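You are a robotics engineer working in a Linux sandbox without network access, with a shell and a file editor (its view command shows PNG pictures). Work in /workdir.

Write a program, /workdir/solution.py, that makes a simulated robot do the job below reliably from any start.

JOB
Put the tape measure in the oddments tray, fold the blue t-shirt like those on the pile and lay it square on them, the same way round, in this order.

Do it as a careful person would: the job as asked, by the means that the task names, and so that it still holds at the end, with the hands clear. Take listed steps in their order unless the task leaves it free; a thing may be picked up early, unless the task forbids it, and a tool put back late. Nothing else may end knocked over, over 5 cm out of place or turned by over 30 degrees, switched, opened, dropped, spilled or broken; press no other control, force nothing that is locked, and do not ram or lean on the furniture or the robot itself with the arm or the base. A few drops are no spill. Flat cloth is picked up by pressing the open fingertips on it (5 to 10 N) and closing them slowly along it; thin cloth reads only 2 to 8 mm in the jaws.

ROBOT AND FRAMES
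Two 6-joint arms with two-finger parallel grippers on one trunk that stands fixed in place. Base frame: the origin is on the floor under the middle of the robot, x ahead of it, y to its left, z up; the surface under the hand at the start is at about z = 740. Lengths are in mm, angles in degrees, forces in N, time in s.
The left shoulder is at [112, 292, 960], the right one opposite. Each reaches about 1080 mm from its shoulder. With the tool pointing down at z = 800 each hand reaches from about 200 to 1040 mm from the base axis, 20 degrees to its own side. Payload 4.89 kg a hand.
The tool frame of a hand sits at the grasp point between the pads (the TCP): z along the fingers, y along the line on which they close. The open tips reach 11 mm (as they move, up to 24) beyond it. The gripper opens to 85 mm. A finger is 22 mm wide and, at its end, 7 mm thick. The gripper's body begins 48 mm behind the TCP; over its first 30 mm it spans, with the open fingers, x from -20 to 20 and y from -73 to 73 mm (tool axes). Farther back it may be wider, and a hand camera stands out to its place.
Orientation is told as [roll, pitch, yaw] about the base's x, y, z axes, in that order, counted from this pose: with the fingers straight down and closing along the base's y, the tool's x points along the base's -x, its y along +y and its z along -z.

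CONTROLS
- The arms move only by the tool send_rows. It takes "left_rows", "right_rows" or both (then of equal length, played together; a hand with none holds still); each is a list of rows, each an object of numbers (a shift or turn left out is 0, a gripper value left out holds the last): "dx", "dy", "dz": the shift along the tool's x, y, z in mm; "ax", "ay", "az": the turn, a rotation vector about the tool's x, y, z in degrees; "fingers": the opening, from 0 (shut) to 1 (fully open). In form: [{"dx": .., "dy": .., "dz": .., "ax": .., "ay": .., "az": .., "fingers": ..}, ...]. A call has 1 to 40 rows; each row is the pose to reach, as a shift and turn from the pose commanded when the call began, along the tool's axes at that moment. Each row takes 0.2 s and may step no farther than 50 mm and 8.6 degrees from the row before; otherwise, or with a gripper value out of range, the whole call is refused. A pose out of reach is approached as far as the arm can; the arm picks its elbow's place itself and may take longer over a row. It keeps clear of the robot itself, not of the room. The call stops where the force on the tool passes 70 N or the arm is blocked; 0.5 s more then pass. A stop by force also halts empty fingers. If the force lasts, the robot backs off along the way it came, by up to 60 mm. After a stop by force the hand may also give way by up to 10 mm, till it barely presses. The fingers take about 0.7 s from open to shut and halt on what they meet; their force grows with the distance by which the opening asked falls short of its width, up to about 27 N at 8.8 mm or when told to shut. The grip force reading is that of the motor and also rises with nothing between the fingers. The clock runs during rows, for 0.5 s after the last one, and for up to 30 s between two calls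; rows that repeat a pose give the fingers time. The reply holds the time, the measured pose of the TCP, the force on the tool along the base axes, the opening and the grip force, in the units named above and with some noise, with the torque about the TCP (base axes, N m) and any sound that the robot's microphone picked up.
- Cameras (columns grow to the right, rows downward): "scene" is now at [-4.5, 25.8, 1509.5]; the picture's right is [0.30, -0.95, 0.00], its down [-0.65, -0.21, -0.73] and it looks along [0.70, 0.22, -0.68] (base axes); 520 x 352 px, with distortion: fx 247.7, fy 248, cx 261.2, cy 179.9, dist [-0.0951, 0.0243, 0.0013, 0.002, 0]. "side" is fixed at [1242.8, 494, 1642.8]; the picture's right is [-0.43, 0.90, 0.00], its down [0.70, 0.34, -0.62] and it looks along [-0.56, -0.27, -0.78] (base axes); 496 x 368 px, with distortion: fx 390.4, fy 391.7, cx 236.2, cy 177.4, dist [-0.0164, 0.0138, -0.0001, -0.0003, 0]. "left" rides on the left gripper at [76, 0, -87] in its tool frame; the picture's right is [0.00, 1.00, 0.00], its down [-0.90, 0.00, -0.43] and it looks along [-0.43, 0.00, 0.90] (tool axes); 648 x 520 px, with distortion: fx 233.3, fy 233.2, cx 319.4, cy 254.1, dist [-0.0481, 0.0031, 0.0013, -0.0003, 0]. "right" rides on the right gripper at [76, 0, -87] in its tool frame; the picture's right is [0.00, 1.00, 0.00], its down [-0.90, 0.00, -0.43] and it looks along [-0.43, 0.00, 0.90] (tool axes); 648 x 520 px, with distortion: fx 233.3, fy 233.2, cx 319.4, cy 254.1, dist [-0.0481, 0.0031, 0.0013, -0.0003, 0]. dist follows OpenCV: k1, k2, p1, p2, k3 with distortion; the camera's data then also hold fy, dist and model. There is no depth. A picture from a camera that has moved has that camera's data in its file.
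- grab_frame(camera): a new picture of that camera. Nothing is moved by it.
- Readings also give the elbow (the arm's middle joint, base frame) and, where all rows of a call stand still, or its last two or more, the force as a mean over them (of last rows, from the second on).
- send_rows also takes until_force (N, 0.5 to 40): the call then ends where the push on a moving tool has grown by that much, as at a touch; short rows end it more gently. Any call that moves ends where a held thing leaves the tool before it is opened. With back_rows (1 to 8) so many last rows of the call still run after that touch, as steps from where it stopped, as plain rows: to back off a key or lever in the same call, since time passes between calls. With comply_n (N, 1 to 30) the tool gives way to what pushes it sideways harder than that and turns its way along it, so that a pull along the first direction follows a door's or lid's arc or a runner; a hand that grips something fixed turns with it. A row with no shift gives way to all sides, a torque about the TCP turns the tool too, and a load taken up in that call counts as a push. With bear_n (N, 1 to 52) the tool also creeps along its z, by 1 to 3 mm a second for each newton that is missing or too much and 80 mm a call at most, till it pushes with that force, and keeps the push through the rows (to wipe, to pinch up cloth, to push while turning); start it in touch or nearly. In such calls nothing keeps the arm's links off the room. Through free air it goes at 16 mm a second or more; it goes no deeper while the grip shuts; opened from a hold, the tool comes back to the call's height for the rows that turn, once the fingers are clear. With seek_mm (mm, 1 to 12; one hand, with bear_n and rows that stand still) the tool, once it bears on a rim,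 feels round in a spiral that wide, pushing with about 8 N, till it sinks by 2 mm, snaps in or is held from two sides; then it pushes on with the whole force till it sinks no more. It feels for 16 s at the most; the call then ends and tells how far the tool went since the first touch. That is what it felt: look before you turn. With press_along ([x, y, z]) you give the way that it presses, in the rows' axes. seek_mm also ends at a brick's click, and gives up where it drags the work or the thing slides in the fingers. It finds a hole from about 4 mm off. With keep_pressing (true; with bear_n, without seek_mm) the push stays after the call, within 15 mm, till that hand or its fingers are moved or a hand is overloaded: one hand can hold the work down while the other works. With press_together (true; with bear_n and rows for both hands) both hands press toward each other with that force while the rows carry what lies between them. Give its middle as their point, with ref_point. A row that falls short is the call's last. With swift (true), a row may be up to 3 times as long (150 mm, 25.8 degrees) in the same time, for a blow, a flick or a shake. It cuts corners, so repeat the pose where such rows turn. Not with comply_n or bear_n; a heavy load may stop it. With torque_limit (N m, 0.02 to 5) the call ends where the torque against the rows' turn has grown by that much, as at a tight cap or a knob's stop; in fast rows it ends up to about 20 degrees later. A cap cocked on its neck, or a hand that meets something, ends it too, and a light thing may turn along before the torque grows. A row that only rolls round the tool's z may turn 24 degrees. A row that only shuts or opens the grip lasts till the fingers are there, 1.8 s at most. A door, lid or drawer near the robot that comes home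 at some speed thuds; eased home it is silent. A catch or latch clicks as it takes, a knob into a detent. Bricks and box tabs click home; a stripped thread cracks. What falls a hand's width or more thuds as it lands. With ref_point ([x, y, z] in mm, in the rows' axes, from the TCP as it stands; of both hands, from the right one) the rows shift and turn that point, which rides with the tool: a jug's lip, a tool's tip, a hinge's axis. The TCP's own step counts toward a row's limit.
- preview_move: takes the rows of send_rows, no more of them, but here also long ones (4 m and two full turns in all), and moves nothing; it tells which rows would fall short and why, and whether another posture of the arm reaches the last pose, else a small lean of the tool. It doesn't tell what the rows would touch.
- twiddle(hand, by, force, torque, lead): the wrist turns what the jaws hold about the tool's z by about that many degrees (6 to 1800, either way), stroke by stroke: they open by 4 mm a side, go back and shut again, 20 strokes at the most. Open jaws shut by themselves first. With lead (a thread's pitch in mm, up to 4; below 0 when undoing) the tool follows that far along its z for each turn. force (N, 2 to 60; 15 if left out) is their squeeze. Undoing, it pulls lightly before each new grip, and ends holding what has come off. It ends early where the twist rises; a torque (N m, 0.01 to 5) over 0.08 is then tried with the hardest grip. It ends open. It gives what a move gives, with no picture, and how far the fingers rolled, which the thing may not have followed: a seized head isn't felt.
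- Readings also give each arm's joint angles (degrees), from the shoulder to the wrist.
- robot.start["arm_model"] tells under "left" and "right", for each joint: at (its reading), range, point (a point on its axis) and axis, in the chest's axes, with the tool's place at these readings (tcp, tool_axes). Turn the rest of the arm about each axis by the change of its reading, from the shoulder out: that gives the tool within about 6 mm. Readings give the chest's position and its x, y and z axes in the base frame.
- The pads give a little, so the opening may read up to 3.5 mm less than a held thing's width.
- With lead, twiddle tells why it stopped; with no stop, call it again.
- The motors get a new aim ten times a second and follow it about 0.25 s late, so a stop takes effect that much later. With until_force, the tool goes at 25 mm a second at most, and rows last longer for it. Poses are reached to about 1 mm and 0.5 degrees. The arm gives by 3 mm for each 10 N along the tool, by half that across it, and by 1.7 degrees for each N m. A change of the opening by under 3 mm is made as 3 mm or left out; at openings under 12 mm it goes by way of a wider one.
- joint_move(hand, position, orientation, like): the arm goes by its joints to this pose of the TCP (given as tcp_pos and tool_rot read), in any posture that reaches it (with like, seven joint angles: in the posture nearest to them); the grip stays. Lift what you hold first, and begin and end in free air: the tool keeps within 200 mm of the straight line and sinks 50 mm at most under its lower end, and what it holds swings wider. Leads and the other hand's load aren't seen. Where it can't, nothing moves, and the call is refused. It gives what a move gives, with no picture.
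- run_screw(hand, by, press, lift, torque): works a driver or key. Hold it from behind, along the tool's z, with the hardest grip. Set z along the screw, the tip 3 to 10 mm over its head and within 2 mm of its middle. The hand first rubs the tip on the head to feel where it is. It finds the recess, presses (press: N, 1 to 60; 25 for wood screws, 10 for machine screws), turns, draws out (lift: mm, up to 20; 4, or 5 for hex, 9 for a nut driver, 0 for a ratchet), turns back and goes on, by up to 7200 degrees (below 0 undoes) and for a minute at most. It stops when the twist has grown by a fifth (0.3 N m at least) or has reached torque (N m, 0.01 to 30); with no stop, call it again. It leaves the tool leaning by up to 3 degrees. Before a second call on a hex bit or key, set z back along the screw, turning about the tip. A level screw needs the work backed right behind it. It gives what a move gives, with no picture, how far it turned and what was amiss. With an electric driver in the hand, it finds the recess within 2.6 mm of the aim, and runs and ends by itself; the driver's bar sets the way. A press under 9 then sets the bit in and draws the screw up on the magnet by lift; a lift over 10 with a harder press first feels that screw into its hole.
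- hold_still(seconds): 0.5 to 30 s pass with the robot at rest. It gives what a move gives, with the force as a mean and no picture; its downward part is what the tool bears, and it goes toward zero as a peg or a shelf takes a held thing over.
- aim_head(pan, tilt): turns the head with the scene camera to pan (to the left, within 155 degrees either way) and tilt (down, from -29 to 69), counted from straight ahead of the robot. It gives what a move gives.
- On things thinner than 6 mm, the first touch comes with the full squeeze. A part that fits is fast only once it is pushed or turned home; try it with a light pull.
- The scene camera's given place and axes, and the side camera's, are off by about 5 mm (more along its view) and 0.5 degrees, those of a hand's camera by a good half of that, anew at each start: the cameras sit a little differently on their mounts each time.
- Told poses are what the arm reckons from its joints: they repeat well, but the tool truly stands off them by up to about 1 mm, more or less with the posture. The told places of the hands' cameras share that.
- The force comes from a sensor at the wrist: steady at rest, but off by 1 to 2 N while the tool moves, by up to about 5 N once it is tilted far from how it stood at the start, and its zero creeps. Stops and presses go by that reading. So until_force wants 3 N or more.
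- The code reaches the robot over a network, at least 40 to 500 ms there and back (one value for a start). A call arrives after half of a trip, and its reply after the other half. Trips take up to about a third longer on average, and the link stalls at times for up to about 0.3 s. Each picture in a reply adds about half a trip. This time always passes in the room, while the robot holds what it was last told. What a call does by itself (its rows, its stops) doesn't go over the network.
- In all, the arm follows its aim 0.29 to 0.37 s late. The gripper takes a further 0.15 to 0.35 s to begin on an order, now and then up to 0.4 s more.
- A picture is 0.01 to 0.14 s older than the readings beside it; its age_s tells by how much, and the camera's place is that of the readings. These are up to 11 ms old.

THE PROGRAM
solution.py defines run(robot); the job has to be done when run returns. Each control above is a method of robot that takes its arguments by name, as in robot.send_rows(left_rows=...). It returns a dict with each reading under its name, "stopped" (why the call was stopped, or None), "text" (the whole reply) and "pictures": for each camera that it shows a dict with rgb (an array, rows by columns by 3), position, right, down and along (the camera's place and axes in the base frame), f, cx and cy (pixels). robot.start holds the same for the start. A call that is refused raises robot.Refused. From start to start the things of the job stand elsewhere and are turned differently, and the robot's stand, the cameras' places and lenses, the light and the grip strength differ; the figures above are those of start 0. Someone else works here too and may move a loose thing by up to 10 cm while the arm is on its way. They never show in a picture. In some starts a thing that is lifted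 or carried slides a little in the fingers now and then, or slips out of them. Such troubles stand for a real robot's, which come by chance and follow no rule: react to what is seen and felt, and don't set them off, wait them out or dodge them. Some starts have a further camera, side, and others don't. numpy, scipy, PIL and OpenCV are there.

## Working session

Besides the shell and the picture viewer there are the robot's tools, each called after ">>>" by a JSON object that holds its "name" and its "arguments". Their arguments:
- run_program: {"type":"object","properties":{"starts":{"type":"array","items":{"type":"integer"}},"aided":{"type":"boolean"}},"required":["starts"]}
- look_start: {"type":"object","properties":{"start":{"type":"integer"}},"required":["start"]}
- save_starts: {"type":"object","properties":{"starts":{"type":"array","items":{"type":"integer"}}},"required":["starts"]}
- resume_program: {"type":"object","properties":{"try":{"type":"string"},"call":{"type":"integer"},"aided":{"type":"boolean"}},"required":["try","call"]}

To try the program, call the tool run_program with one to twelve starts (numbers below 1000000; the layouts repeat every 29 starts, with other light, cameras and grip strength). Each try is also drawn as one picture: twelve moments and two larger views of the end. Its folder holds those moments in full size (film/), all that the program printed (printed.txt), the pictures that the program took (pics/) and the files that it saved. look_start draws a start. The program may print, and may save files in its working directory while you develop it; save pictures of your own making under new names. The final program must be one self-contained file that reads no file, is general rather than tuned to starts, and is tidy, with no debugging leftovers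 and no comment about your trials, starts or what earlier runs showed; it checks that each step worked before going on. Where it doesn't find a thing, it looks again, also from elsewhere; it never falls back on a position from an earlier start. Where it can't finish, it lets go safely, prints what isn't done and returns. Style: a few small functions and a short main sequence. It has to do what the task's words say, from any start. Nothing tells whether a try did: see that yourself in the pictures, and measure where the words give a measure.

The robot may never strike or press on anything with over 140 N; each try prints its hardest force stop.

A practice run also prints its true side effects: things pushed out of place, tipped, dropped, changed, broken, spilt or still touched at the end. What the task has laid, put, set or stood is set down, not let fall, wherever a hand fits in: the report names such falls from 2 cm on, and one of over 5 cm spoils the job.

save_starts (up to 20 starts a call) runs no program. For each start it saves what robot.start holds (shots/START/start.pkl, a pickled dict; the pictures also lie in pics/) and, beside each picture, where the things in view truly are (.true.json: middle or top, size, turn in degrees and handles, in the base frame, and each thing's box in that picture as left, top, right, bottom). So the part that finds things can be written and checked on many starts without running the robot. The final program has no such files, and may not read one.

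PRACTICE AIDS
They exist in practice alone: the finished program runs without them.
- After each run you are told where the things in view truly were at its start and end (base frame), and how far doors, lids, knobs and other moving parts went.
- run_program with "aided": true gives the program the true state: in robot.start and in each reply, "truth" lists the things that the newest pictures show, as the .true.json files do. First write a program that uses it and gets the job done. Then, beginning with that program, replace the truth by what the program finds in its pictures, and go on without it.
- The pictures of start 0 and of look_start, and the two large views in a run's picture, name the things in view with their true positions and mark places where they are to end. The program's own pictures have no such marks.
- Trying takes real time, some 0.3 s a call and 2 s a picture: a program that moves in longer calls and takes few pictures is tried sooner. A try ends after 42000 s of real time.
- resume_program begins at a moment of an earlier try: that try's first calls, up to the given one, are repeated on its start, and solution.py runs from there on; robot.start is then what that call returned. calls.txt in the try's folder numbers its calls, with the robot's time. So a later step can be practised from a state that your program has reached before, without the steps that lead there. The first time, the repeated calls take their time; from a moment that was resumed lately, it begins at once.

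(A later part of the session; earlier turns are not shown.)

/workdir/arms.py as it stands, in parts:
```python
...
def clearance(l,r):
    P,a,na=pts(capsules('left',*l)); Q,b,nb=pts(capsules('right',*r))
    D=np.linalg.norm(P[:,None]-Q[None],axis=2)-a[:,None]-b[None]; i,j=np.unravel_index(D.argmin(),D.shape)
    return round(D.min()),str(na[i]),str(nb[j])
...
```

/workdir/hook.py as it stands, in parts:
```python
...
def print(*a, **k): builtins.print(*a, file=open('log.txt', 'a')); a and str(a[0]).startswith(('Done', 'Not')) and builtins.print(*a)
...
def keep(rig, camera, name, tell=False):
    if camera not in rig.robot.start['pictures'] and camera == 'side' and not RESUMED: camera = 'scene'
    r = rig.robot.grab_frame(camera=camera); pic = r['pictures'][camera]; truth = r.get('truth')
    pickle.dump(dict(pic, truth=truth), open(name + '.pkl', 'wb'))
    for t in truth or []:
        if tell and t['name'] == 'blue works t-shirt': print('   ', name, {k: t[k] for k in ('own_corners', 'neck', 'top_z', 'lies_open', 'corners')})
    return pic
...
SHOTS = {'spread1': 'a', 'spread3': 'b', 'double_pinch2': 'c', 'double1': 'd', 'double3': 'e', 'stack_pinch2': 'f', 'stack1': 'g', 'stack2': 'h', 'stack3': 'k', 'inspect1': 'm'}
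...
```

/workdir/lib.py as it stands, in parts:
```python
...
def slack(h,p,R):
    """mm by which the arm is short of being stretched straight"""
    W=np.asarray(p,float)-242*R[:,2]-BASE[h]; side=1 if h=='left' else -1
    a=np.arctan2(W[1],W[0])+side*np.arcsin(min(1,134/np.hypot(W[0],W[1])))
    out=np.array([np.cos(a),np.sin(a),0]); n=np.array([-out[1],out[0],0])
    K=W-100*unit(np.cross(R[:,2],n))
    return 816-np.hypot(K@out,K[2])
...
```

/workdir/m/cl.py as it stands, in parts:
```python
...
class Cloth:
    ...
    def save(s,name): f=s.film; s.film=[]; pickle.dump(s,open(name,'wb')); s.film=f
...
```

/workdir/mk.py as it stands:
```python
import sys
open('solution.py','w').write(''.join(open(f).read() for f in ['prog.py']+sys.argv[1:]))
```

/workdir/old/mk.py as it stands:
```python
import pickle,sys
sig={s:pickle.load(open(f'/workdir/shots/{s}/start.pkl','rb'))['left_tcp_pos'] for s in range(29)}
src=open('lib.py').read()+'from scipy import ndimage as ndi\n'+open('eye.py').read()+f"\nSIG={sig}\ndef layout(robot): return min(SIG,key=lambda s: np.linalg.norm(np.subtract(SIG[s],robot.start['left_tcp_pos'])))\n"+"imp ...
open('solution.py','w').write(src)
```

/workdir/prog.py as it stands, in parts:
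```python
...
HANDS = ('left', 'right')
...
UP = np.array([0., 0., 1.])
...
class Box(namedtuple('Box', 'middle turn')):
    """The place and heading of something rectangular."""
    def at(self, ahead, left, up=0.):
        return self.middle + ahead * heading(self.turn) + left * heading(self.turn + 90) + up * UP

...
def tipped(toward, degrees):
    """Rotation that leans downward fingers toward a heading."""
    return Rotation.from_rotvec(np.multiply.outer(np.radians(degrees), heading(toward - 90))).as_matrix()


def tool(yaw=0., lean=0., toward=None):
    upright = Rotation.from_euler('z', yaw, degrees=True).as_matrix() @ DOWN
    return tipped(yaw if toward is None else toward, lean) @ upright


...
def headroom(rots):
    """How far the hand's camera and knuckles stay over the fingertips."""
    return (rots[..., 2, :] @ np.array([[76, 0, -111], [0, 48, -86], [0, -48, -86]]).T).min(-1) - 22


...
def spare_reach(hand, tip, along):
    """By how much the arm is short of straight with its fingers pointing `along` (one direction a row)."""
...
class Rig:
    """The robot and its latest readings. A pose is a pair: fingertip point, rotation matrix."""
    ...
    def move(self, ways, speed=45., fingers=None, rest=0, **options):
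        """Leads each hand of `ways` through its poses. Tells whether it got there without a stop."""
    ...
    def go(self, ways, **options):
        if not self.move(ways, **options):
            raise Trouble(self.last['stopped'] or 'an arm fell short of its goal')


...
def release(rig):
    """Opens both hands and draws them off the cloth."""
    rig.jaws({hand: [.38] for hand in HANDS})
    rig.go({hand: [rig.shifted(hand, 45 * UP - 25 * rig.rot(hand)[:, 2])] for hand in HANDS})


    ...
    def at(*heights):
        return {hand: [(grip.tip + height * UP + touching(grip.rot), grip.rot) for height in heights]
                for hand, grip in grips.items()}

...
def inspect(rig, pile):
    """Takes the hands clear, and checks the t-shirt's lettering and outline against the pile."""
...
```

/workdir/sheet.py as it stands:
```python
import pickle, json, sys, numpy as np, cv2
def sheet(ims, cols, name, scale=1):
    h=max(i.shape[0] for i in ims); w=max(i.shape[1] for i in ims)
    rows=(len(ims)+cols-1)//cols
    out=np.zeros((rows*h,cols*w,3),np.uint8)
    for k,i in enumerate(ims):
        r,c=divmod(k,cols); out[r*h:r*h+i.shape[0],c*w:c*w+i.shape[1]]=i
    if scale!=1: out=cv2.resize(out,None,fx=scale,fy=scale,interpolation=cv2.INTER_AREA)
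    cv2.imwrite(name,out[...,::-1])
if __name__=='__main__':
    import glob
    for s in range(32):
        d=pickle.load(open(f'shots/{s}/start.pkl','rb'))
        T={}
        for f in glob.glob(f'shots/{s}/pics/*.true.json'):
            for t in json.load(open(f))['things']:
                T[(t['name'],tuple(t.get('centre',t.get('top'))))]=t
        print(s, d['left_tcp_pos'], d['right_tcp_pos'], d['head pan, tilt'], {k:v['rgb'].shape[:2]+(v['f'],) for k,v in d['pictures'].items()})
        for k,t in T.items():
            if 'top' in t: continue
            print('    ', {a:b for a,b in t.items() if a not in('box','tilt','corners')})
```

>>> {"name": "resume_program", "arguments": {"try": "013_start101", "call": 54, "aided": true}}

```text
start 101: the program ran to its end; ended at 222 s after 90 calls; force stops 0; side effects: none; picture: runs/016_start101/film.png
truly, at the start (base frame, mm): tape measure middle [832.0, -36.0, 790.0], turned -148.0 degrees; oddments tray top [700.0, 740.0, 744.0], turned -90.0 degrees; blue works t-shirt middle [925.0, 337.0, 759.0], its own corners (two of the hem, then the upper outer ends) [[852.0, 619.0, 742.0], [795.0, 151.0, 742.0], [1036.0, 318.0, 775.0], [1038.0, 307.0, 769.0]], the middle of its top edge [686.0, 296.0, 757.0], 34% lying open; oddments tray middle [700.0, 740.0, 752.0], turned -90.0 degrees; folded works t-shirt middle [870.0, -45.0, 769.0], turned -97.0 degrees; folded works t-shirt middle [874.0, -58.0, 749.0], turned -99.0 degrees
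truly, at the end (base frame, mm): tape measure middle [702.0, 746.0, 755.0], turned -72.0 degrees; oddments tray top [700.0, 740.0, 744.0], turned -90.0 degrees; blue works t-shirt middle [759.0, -50.0, 786.0], its own corners (two of the hem, then the upper outer ends) [[959.0, -67.0, 781.0], [832.0, -176.0, 781.0], [818.0, -40.0, 780.0], [845.0, -99.0, 780.0]], the middle of its top edge [852.0, -179.0, 781.0], 25% lying open
Not it does not lie square on the pile
Not the folded t-shirt cannot be made out
```

```bash
cd /workdir; cp runs/013_start101/survey*_right.pkl runs/016_start101/; for i in 1 2 3; do PIC=inspect${i}_right python3 measure.py 016 101; cp v/t.png v/w$i.png; done; python3 - <<'E'
from PIL import Image
ims=[Image.open(f'/workdir/v/w{i}.png').crop((0,0,420,480)) for i in (1,2,3)]
o=Image.new('RGB',(1260,480)); [o.paste(im,(420*i,0)) for i,im in enumerate(ims)]; o.save('/workdir/v/w.png')
E
python3 zoom.py runs/016_start101 hs,h,ks,k,kl 6; grep -E '^(Not|Done|#insp|    g)' runs/016_start101/log.txt; tail -22 runs/016_start101/log.txt | cut -c1-200
```

```text
101 corners -179,-123,46 |  123,-145,19 |  139, 154, 6 | -172, 151,15   neck  151, -14, 2  top 60.0  own  137,  74, 2 |  107, -50, 2 |   -5,  14, 1 |   52, -11, 1
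101 corners -236, -97,-7 |   38,-181, 7 |  139, 104,11 | -172, 156, 7   neck  103, -66, 2  top 37.0  own  124,  47, 2 |   60, -87, 2 |  -23,   8, 1 |   27, -26, 1
101 corners -295, -56,-17 |  -78,-193,-20 |  101,  10, 9 | -169, 169,18   neck   -3,-135, 2  top 48.0  own   90, -12, 2 |  -24,-134, 2 |  -52,   0, 1 |  -19, -56, 1
0 corners -166,-110,44 |  137,-126,12 |  146, 138,18 | -178, 141,22   neck  154,  -7, 4  top 68.0  own  147,  78, 1 |  118, -10, 2 |   10,   3, 1 |   52,  -9,12
1 corners -171,-123,28 |  122,-155,13 |  144, 136,15 | -180, 143,23   neck  153, -10, 2  top 54.0  own  143,  79, 2 |  124, -65, 2 |   16,  -8, 1 |   56, -15,10
2 corners -170,-122,40 |  138,-129,20 |  143, 138,15 | -177, 143,22   neck  154,  -7, 2  top 55.0  own  144,  81, 2 |  123, -30, 2 |    7,  11, 1 |   60, -15,12
3 corners -171,-121,43 |  129,-144, 9 |  140, 150, 7 | -179, 143,22   neck  155,  -9, 2  top 55.0  own  141, 100, 2 |  119, -45, 2 |    6,  17, 1 |   58,  26, 4
4 corners -168,-124,36 |  128,-148,12 |  144, 140,12 | -179, 142,22   neck  157,  -6, 2  top 56.0  own  142,  82, 2 |  124, -55, 2 |   11,  20, 1 |   59, -12, 9
5 corners -172,-122,47 |  129,-141,18 |  147, 140,11 | -175, 142,23   neck  155,  -7, 2  top 62.0  own  142,  79, 2 |  113, -47, 2 |    0,  16, 2 |   57,  -8, 1
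    g0 {'own_corners': [[1011.0, 3.0, 1229.0], [1002.0, 7.0, 918.0], [876.0, -43.0, 807.0], [928.0, 13.0, 1136.0]], 'neck': [1025.0, -14.0, 1152.0], 'top_z': 1305.0, 'lies_open': 0.08, 'corners': [[1042.0, -31.0, 1228.0], [1035.0, -3.0, 1084.0], [707.0, 29.0, 1232.0], [714.0, -91.0, 927.0]]}
    g1 {'own_corners': [[1026.0, -24.0, 1227.0], [1011.0, -18.0, 918.0], [883.0, -55.0, 815.0], [946.0, -6.0, 1130.0]], 'neck': [1039.0, -46.0, 1150.0], 'top_z': 1305.0, 'lies_open': 0.07, 'corners': [[1054.0, -62.0, 1226.0], [1050.0, -43.0, 1080.0], [701.0, -4.0, 1287.0], [734.0, -98.0, 933.0]]}
    g2 {'own_corners': [[1012.0, -7.0, 1227.0], [998.0, -8.0, 918.0], [868.0, -33.0, 811.0], [934.0, 10.0, 1130.0]], 'neck': [1025.0, -27.0, 1149.0], 'top_z': 1304.0, 'lies_open': 0.07, 'corners': [[1041.0, -28.0, 1072.0], [687.0, 11.0, 1287.0], [717.0, -72.0, 931.0], [1041.0, -43.0, 1224.0]]}
    g3 {'own_corners': [[1012.0, -3.0, 1226.0], [994.0, -6.0, 918.0], [870.0, -30.0, 813.0], [935.0, 7.0, 1131.0]], 'neck': [1026.0, -26.0, 1149.0], 'top_z': 1304.0, 'lies_open': 0.07, 'corners': [[1037.0, -24.0, 1079.0], [689.0, 13.0, 1287.0], [724.0, -71.0, 932.0], [1042.0, -42.0, 1224.0]]}
    g4 {'own_corners': [[1011.0, 11.0, 1229.0], [1000.0, -6.0, 919.0], [879.0, -23.0, 810.0], [934.0, 11.0, 1134.0]], 'neck': [1029.0, -25.0, 1151.0], 'top_z': 1304.0, 'lies_open': 0.07, 'corners': [[1046.0, -25.0, 1074.0], [717.0, 46.0, 1231.0], [724.0, -66.0, 927.0], [1043.0, -42.0, 1226.0]]}
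    g5 {'own_corners': [[1003.0, 8.0, 1225.0], [989.0, -4.0, 918.0], [866.0, -26.0, 812.0], [929.0, 12.0, 1133.0]], 'neck': [1020.0, -22.0, 1151.0], 'top_z': 1304.0, 'lies_open': 0.07, 'corners': [[1037.0, -25.0, 1074.0], [681.0, 13.0, 1285.0], [716.0, -77.0, 933.0], [1036.0, -39.0, 1226.0]]}
Not it does not lie square on the pile
Not the folded t-shirt cannot be made out
x18 t=181.7  l [721, 109, 803] lean 28 F[1, -1, 1] gap 3.9@31.6 | r [1000, 63, 801] lean 41 F[-1, -4, 3] gap 4.7@31.6
    k5 {'own_corners': [[1016.0, 17.0, 781.0], [973.0, -106.0, 781.0], [867.0, -30.0, 781.0], [922.0, -61.0, 780.0]], 'neck': [1019.0, -71.0, 781.0], 'top_z': 841.0, 'lies_open': 0.27, 'corners': [[10
jaws_x1 t=183.8  l [721, 109, 803] lean 28 F[0, 0, 1] gap 32.0@0.0 | r [1000, 64, 800] lean 41 F[1, -1, 1] gap 32.5@0.1
x19 t=185.3  l [716, 120, 870] lean 28 F[-1, 0, 1] gap 32.0@0.0 | r [988, 53, 864] lean 41 F[2, -2, -1] gap 32.8@0.0
inspect1 t=188.1  l [715, 284, 1058] lean 18 F[0, 0, 0] gap 84.8@0.1 | r [804, -45, 1138] lean 9 F[0, -2, 0] gap 85.3@0.1
x20 t=191.1  l [715, 284, 1058] lean 18 F[0, 0, 1] gap 84.8@0.1 | r [806, -130, 869] lean 30 F[1, -4, 0] gap 42.9@0.2
x21 t=194.1  l [715, 284, 1058] lean 18 F[0, 0, 0] gap 84.8@0.0 | r [727, -121, 806] lean 30 F[2, -4, 0] gap 42.9@0.0
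x22 t=195.8  l [715, 284, 1058] lean 18 F[0, 0, 0] gap 84.8@0.0 | r [687, -117, 804] lean 30 F[1, -4, -1] gap 42.9@0.1
    w26 {'own_corners': [[1006.0, 0.0, 781.0], [937.0, -129.0, 781.0], [856.0, -32.0, 780.0], [905.0, -69.0, 781.0]], 'neck': [981.0, -111.0, 781.0], 'top_z': 819.0, 'lies_open': 0.27, 'corners': [[10
x23 t=198.2  l [715, 284, 1058] lean 18 F[0, 0, 0] gap 84.8@0.0 | r [642, -112, 869] lean 30 F[0, -4, 0] gap 42.9@0.1
inspect2 t=200.9  l [715, 284, 1060] lean 18 F[0, 0, 0] gap 84.8@0.0 | r [805, -47, 1140] lean 10 F[0, -1, 0] gap 85.3@0.0
Not it does not lie square on the pile
x24 t=204.0  l [715, 284, 1059] lean 18 F[0, 0, 0] gap 84.8@0.1 | r [805, -130, 868] lean 30 F[0, -4, 0] gap 42.4@0.0
x25 t=207.1  l [715, 284, 1059] lean 18 F[0, 0, 0] gap 84.8@0.1 | r [727, -121, 794] lean 30 F[3, -4, 1] gap 42.4@0.0
x26 t=208.9  l [715, 284, 1059] lean 18 F[-1, 0, 0] gap 84.8@0.0 | r [686, -118, 793] lean 30 F[2, -4, 0] gap 42.4@0.0
    w14 {'own_corners': [[969.0, -54.0, 781.0], [855.0, -170.0, 781.0], [823.0, -37.0, 780.0], [856.0, -95.0, 780.0]], 'neck': [876.0, -173.0, 784.0], 'top_z': 823.0, 'lies_open': 0.25, 'corners': [[9
x27 t=211.4  l [715, 284, 1059] lean 18 F[0, 0, 0] gap 84.8@0.1 | r [642, -111, 869] lean 30 F[1, -4, 0] gap 42.4@0.0
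inspect3 t=214.1  l [715, 284, 1059] lean 18 F[0, 0, 0] gap 84.8@0.1 | r [806, -47, 1138] lean 9 F[0, -1, 0] gap 85.3@0.1
inspect4 t=216.4  l [775, 333, 1079] lean 18 F[-1, 0, 0] gap 84.8@0.1 | r [865, 3, 1159] lean 24 F[0, -2, -1] gap 85.3@0.1
inspect5 t=218.9  l [666, 234, 1119] lean 18 F[0, 0, 0] gap 84.8@0.1 | r [755, -96, 1199] lean 8 F[0, -1, 0] gap 85.3@0.1
inspect6 t=221.4  l [736, 374, 1169] lean 18 F[0, 0, 1] gap 84.8@0.0 | r [825, 44, 1249] lean 32 F[1, -3, 0] gap 85.3@0.0
Not the folded t-shirt cannot be made out
```

View /workdir/v/t.png

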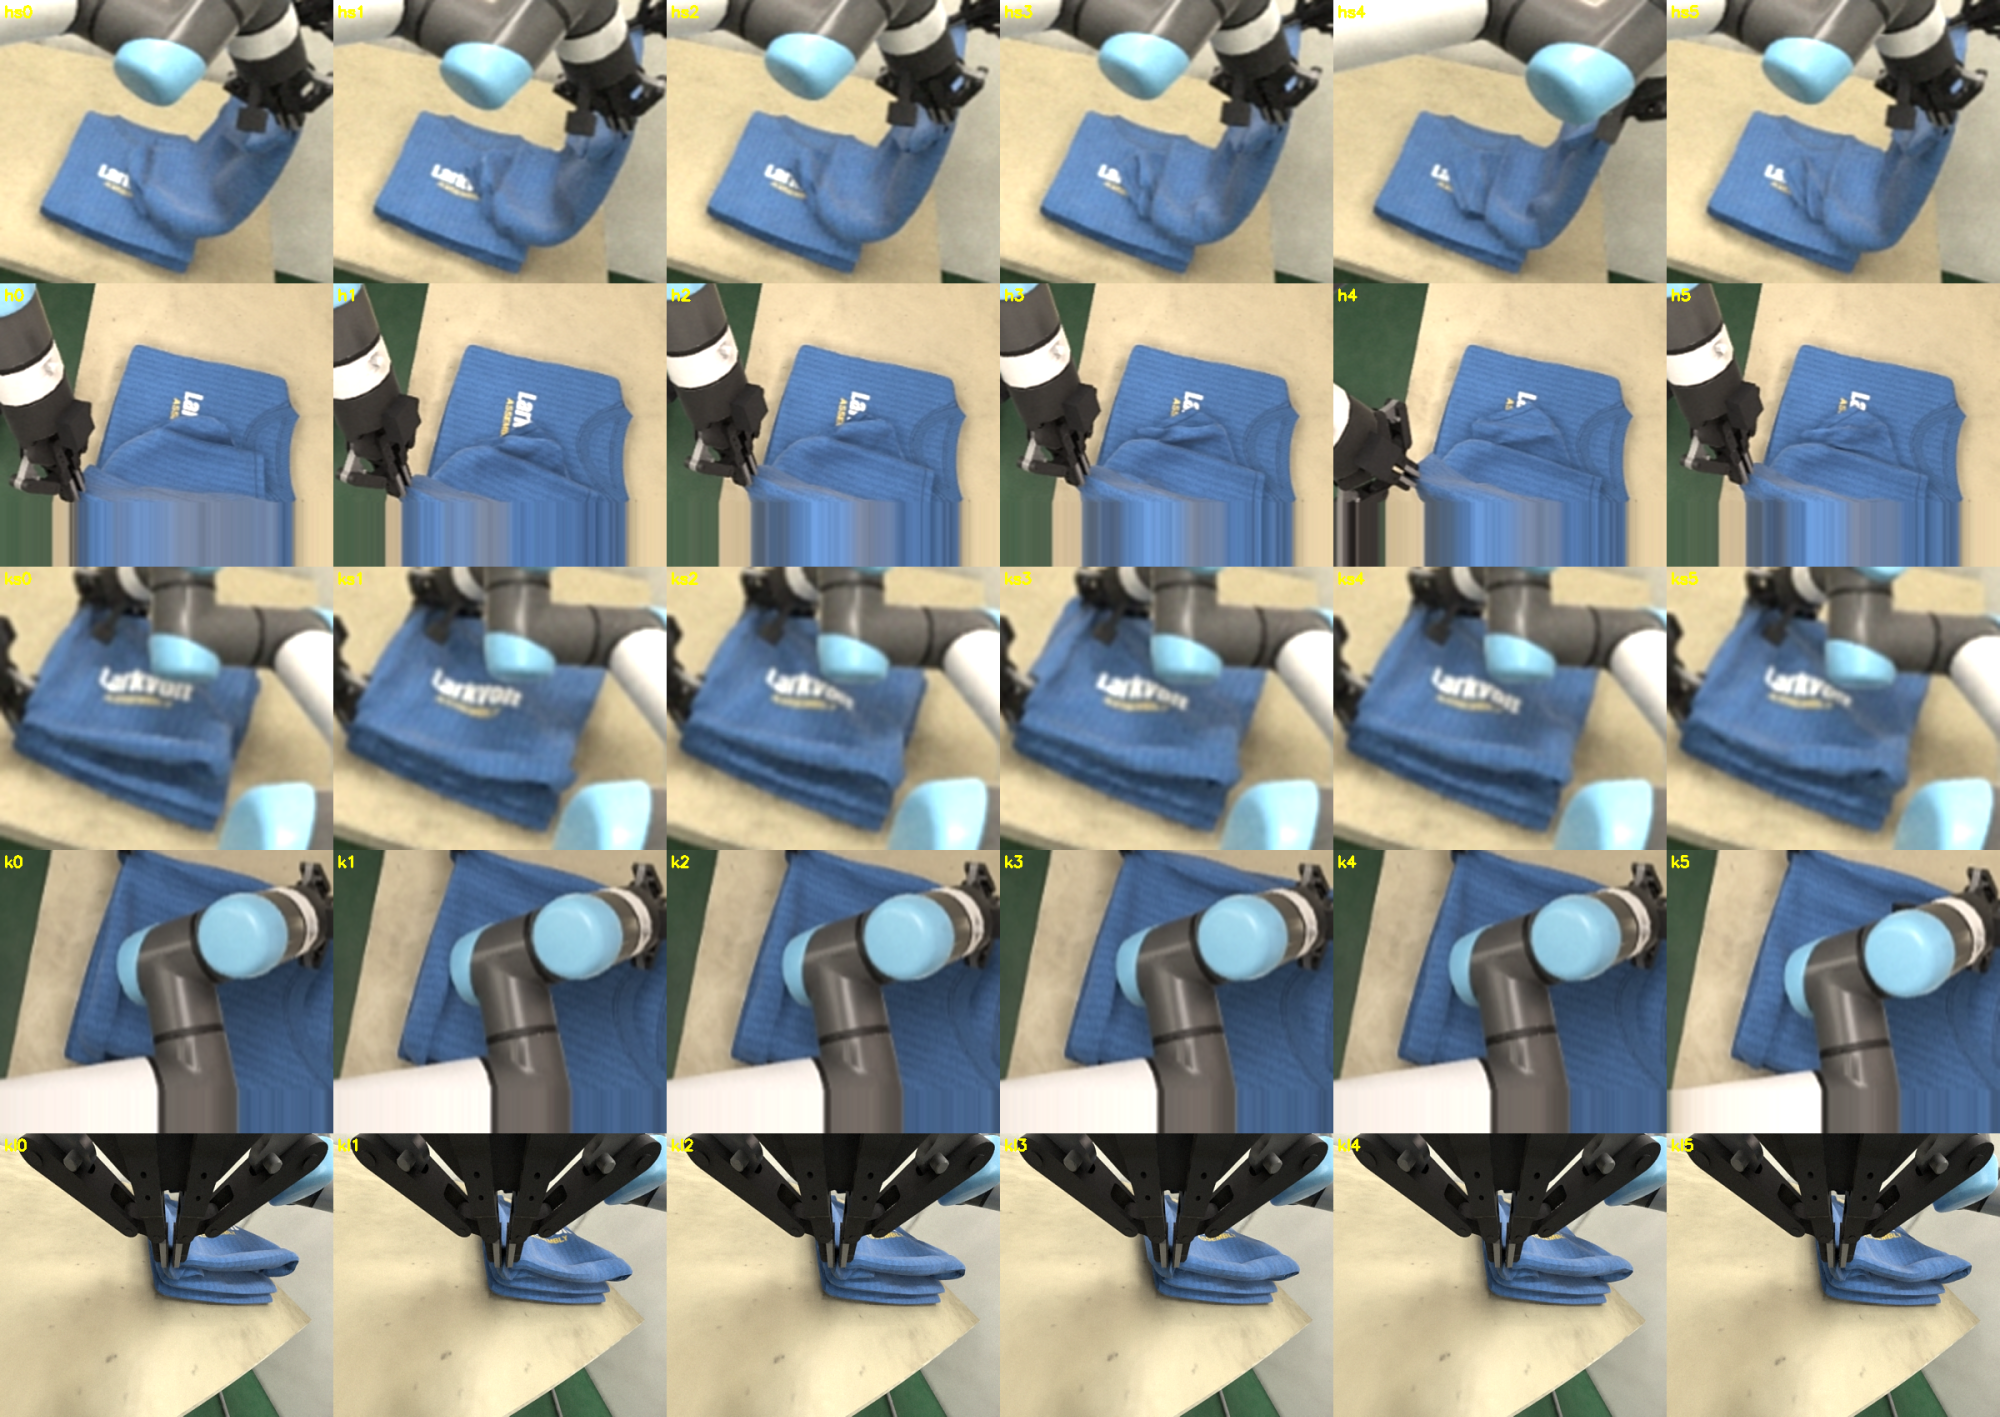

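View /workdir/v/w.png

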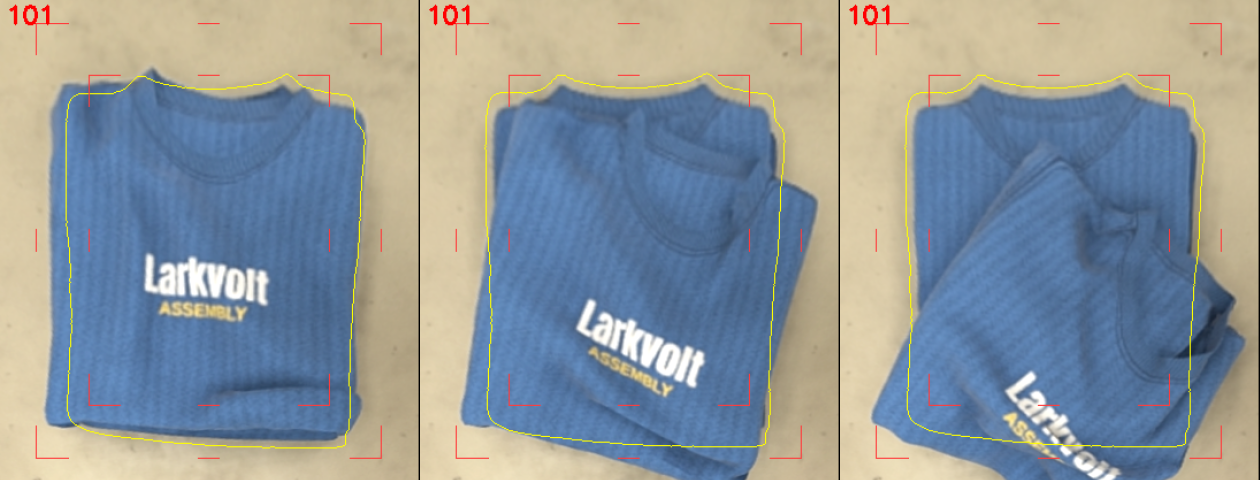

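```bash
cd /workdir; cat > exp.py <<'E'


RESUMED = True
SHOTS.clear()
def far_attitude(tip, turn, roll, room, pitch=20):
    rolls, pitches = np.mgrid[0:61:3, 0:81:2].reshape(2, -1)
    rots = tipped(turn + 90, rolls) @ tipped(turn + 10, pitches) @ tool(turn + 10)
    crowded = max(turn, 0)
    cost = (.3 + crowded / 6) * (rolls - roll * (1 + crowded / 55)) ** 2 + (pitches - pitch) ** 2
    short = np.maximum(12 - spare_reach('right', tip, rots[:, :, 2]), 0)
    return rots[np.argmin(cost + 1e3 * short + 50 * np.maximum(room - headroom(rots), 0))]
def in_line(way, pile, span, yaw=0, sag=0, pitch=20):
    ways = {hand: [] for hand in HANDS}
    for ahead, left, up, roll in way:
        for start in ahead - np.arange(0, 60, 4):
            tip = pile.at(start + span, min(left, .91 * left) + yaw * .4 * (up > 250), up - sag / 2 * (up > 100))
            rot = far_attitude(tip, pile.turn, roll, 35 - up, np.interp(up, [22, 290], [20, pitch]))
            if spare_reach('right', tip, rot[None, :, 2])[0] > 6:
                break
        ways['left'].append((pile.at(start, left - yaw * .6 * (up > 250), up + sag / 2 * (up > 100)), tool(pile.turn - 10, 25 + roll / 2.4, pile.turn - 55)))
        ways['right'].append((tip + max(0, 30 - up - headroom(rot)) * UP, rot))
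    return ways
def run(robot):
    rig = Rig(robot)
    piles = {697: (865.4, -46.2, -6.3), 656: (824.4, -67.1, -3.4), 740: (915, -123.8, -1.7), 758: (927.5, -176.7, -5.2)}
    x, y, turn = piles[min(piles, key=lambda k: abs(k - rig.tip('left')[0]))]
    pile = Box(np.array([x, y, 779.]), turn); span = np.linalg.norm(rig.tip('right') - rig.tip('left')); pickle.dump(tuple(pile), open('pile.pkl', 'wb'))
    def V(a, b, c, shift=0, mid=(0, 148), **k): return [(a, 35 + shift, 480, 37), ((a + b) / 2, -58 + shift, 389, 37), (b, -152 + shift, 298, 30)], [((b + c) / 2, *mid, 20), (c, 138, 22, 8)], k
    for i, (down, back, k) in enumerate((V(-168, -168, -163, pitch=60), V(-168, -168, -163, yaw=-30), V(-178, -178, -163, sag=-22), V(-160, -172, -163, -8, mid=(-70, 140)), V(-168, -168, -163, -8, mid=(-90, 130), pitch=60, yaw=-15), V(-174, -174, -160))):
        top = [(down[0][0], down[0][1], 510, 37)]
        rig.go(in_line([(-165, 120, 150, 20), (-165, 70, 300, 32)] * (i > 0) + top, pile, span, **k), rest=4)
        keep(rig, 'side', 'g%d' % i, True); keep(rig, 'scene', 'gs%d' % i)
        rig.go(in_line(down, pile, span, **k), speed=35)
        keep(rig, 'side', 'h%d' % i, True); keep(rig, 'scene', 'hs%d' % i)
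        rig.go(in_line(back, pile, span, **k), speed=35)
        keep(rig, 'side', 'k%d' % i, True); keep(rig, 'scene', 'ks%d' % i); keep(rig, 'left', 'kl%d' % i)
    release(rig)
    def look():
        try: inspect(rig, pile)
        except Trouble as t: print('Not', t)
    look()
    lrot = tool(pile.turn - 10, 35, pile.turn - 55); rrot = far_attitude(pile.at(110, -85), pile.turn, 20, 30)
    rig.go({'right': [(pile.at(110, -85, 200), rrot), (pile.at(110, -85, 60), rrot)], 'left': [(pile.at(-150, 120, 200), lrot), (pile.at(-90, -85, 100), lrot)]}, fingers=.4)
    rig.move({'right': [(pile.at(110, -85, 0), rrot)]}, speed=10, until_force=7)
    rig.go({'left': [(pile.at(-95, -85, 32), lrot), (pile.at(-150, -85, 32), lrot)]}, speed=15); keep(rig, 'scene', 'w1', True)
    rig.go({'left': [(pile.at(-185, -85, 34), lrot), (pile.at(-200, -85, 100), lrot)]}, speed=15); keep(rig, 'scene', 'w2', True)
    rig.go({'left': [(pile.at(-200, 0, 160), lrot)], 'right': [(pile.at(110, -85, 100), rrot)]})
    look()
E
python3 - <<'E'
import numpy as np, arms, prog
from prog import *
from lib import slack
pile=Box(np.array([865.4,-46.2,779.]),-6.3)
lrot = tool(pile.turn - 10, 35, pile.turn - 55); rrot = far_attitude(pile.at(110, -85), pile.turn, 20, 30)
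for u in (-90,-150,-200): print(arms.clearance((pile.at(u,-85,32)-24*lrot[:,2],lrot),(pile.at(110,-85,10)-24*rrot[:,2],rrot)), slack('left',pile.at(u,-85,32)-24*lrot[:,2],lrot))
E
python3 mk.py hook.py exp.py
```

```text
(76, 'f2', 'cam') 162.63453546188725
(105, 'link', 'w2') 216.3910114698847
(138, 'link', 'w2') 260.3530440497832
```

>>> {"name": "resume_program", "arguments": {"try": "013_start101", "call": 54, "aided": true}}

```text
start 101: the program ran to its end; ended at 208 s after 75 calls; force stops 0; side effects: none; picture: runs/017_start101/film.png
truly, at the start (base frame, mm): tape measure middle [832.0, -36.0, 790.0], turned -148.0 degrees; oddments tray top [700.0, 740.0, 744.0], turned -90.0 degrees; blue works t-shirt middle [925.0, 337.0, 759.0], its own corners (two of the hem, then the upper outer ends) [[852.0, 619.0, 742.0], [795.0, 151.0, 742.0], [1036.0, 318.0, 775.0], [1038.0, 307.0, 769.0]], the middle of its top edge [686.0, 296.0, 757.0], 34% lying open; oddments tray middle [700.0, 740.0, 752.0], turned -90.0 degrees; folded works t-shirt middle [870.0, -45.0, 769.0], turned -97.0 degrees; folded works t-shirt middle [874.0, -58.0, 749.0], turned -99.0 degrees
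truly, at the end (base frame, mm): tape measure middle [702.0, 746.0, 755.0], turned -72.0 degrees; oddments tray top [700.0, 740.0, 744.0], turned -90.0 degrees; blue works t-shirt middle [828.0, -38.0, 791.0], its own corners (two of the hem, then the upper outer ends) [[1011.0, 7.0, 781.0], [946.0, -108.0, 781.0], [867.0, -27.0, 784.0], [912.0, -65.0, 780.0]], the middle of its top edge [994.0, -95.0, 781.0], 26% lying open; folded works t-shirt middle [870.0, -45.0, 769.0], turned -96.0 degrees; folded works t-shirt middle [874.0, -58.0, 749.0], turned -99.0 degrees
Not it does not lie square on the pile
```

```bash
cd /workdir; cp runs/013_start101/survey*_right.pkl runs/017_start101/; for i in 1 2; do PIC=inspect${i}_right python3 measure.py 017 101; cp v/t.png v/w$i.png; done; python3 - <<'E'
from PIL import Image
ims=[Image.open(f'/workdir/v/w{i}.png').crop((0,0,420,480)) for i in (1,2)]
o=Image.new('RGB',(840,480)); [o.paste(im,(420*i,0)) for i,im in enumerate(ims)]; o.save('/workdir/v/w.png')
E
python3 zoom.py runs/017_start101 hs,h,ks,k,kl 6; grep -E '^(Not|Done|#insp|    g)' runs/017_start101/log.txt; tail -12 runs/017_start101/log.txt | cut -c1-200
```

```text
101 corners -173,-137,39 |  132,-144,14 |  138, 155, 7 | -174, 150,14   neck  156, -11, 2  top 58.0  own  139,  77, 2 |  108, -39, 2 |    0,  16, 1 |   55, -12, 1
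101 corners -209,-125,11 |   72,-149, 6 |  142, 121,20 | -173, 151,11   neck  128, -36, 2  top 47.0  own  134,  66, 2 |   82, -54, 2 |   -4,  17, 5 |   43, -15, 1
0 corners -170,-114,55 |  150,-136,14 |  145, 139,15 | -179, 142,24   neck  165,  -3, 2  top 60.0  own  144,  81, 2 |  128, -27, 1 |   19,   0, 1 |   56,  -8,17
1 corners -176,-130,36 |  141,-139,18 |  146, 139,16 | -179, 143,23   neck  160,  -8, 2  top 59.0  own  144,  81, 2 |  125, -39, 2 |    5,   3, 1 |   56, -12, 4
2 corners -176,-125,35 |  144,-144,23 |  145, 137,13 | -180, 142,22   neck  164,  -6, 2  top 50.0  own  143,  80, 2 |  133, -57, 2 |   31,   3, 1 |   61, -15, 5
3 corners -164,-133,27 |  140,-139,17 |  145, 139,12 | -177, 144,23   neck  158,  -7, 2  top 55.0  own  144,  79, 2 |  123, -39, 1 |   19,   3, 1 |   62, -15, 4
4 corners -172,-143,33 |  145,-146,10 |  145, 139, 8 | -177, 143,21   neck  165,  -2, 2  top 47.0  own  142,  78, 2 |  119, -49, 1 |   18,   8, 1 |   61, -17, 1
5 corners -166,-136,41 |  139,-140,15 |  146, 142,10 | -176, 143,22   neck  160,  -5, 2  top 60.0  own  144,  81, 2 |  114, -37, 2 |    5,  17, 1 |   60,  -9, 2
    g0 {'own_corners': [[1013.0, -15.0, 1229.0], [1002.0, 3.0, 920.0], [882.0, -47.0, 808.0], [930.0, 2.0, 1134.0]], 'neck': [1025.0, -44.0, 1159.0], 'top_z': 1316.0, 'lies_open': 0.08, 'corners': [[1034.0, -62.0, 1236.0], [1001.0, 15.0, 926.0], [712.0, 45.0, 1231.0], [710.0, -75.0, 927.0]]}
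    g1 {'own_corners': [[1010.0, -6.0, 1231.0], [1004.0, -16.0, 920.0], [875.0, -39.0, 809.0], [935.0, 4.0, 1132.0]], 'neck': [1025.0, -36.0, 1150.0], 'top_z': 1303.0, 'lies_open': 0.07, 'corners': [[1038.0, -33.0, 1081.0], [690.0, 29.0, 1287.0], [716.0, -60.0, 930.0], [1040.0, -51.0, 1226.0]]}
    g2 {'own_corners': [[1005.0, 4.0, 1240.0], [1011.0, 11.0, 932.0], [895.0, -35.0, 813.0], [935.0, 11.0, 1139.0]], 'neck': [1027.0, -21.0, 1162.0], 'top_z': 1314.0, 'lies_open': 0.07, 'corners': [[1037.0, -39.0, 1238.0], [1048.0, -17.0, 1087.0], [677.0, 12.0, 1276.0], [720.0, -60.0, 916.0]]}
    g3 {'own_corners': [[1019.0, -7.0, 1228.0], [1007.0, -12.0, 919.0], [885.0, -38.0, 809.0], [942.0, 2.0, 1132.0]], 'neck': [1035.0, -34.0, 1150.0], 'top_z': 1304.0, 'lies_open': 0.07, 'corners': [[1051.0, -34.0, 1073.0], [694.0, 4.0, 1287.0], [723.0, -79.0, 943.0], [1050.0, -51.0, 1226.0]]}
    g4 {'own_corners': [[1013.0, -28.0, 1222.0], [992.0, -12.0, 914.0], [883.0, -35.0, 812.0], [933.0, -11.0, 1129.0]], 'neck': [1025.0, -57.0, 1157.0], 'top_z': 1313.0, 'lies_open': 0.06, 'corners': [[1044.0, -56.0, 1081.0], [688.0, 14.0, 1288.0], [714.0, -65.0, 933.0], [1035.0, -75.0, 1235.0]]}
    g5 {'own_corners': [[1004.0, 5.0, 1226.0], [988.0, -6.0, 917.0], [872.0, -28.0, 805.0], [929.0, 12.0, 1133.0]], 'neck': [1021.0, -20.0, 1150.0], 'top_z': 1305.0, 'lies_open': 0.07, 'corners': [[1038.0, -35.0, 1225.0], [1037.0, -17.0, 1073.0], [681.0, 13.0, 1287.0], [707.0, -65.0, 939.0]]}
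Not it does not lie square on the pile
x19 t=187.2  l [716, 120, 868] lean 28 F[0, 0, 1] gap 32.5@0.2 | r [988, 54, 863] lean 41 F[1, -2, 0] gap 32.8@0.1
inspect1 t=190.0  l [715, 283, 1060] lean 18 F[0, 0, 0] gap 85.3@0.0 | r [805, -45, 1138] lean 10 F[1, -2, 0] gap 85.3@0.0
x20 t=194.0  l [767, -121, 878] lean 35 F[0, 0, 1] gap 34.1@0.1 | r [965, -144, 840] lean 31 F[1, -1, 1] gap 33.5@0.2
x21 FALSE t=197.1 stopped in row 8 (right hand): the force on the tool changed by as muc l [767, -120, 877] lean 35 F[0, 0, 1] gap 34.1@0.1 | r [965, -144, 797] lean 31 F[1, -2, 3] gap 33.5@0.0
elbow: [432.9, -391.0, 1161.0] right joints allow a turn about the tool's z of: [160.0, -180.0] chest position: [-0.0, -0.2, 960.2] chest axes: [[1.0, 0.0, 0.0001], [0.0, 1.0, 0.0001], [-0.0001, -0.00
x22 t=200.0  l [708, -114, 812] lean 35 F[5, -1, 1] gap 34.1@0.0 | r [964, -142, 796] lean 31 F[-2, -1, 3] gap 34.1@0.1
    w1 {'own_corners': [[1018.0, 16.0, 781.0], [974.0, -96.0, 781.0], [873.0, -29.0, 780.0], [925.0, -63.0, 781.0]], 'neck': [1024.0, -75.0, 781.0], 'top_z': 829.0, 'lies_open': 0.28, 'corners': [[102
x23 t=202.7  l [656, -109, 879] lean 35 F[0, 0, 1] gap 34.1@0.0 | r [965, -143, 796] lean 31 F[1, -1, 0] gap 33.5@0.2
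    w2 {'own_corners': [[1011.0, 7.0, 781.0], [946.0, -108.0, 781.0], [867.0, -27.0, 784.0], [912.0, -65.0, 780.0]], 'neck': [994.0, -94.0, 781.0], 'top_z': 826.0, 'lies_open': 0.26, 'corners': [[1024
x24 t=204.7  l [667, -25, 938] lean 35 F[0, -1, 1] gap 34.1@0.0 | r [966, -143, 879] lean 31 F[1, -1, 0] gap 33.5@0.0
inspect2 t=207.6  l [717, 284, 1059] lean 18 F[0, 0, 1] gap 85.3@0.0 | r [806, -45, 1139] lean 9 F[0, -1, 0] gap 85.3@0.0
Not it does not lie square on the pile
```

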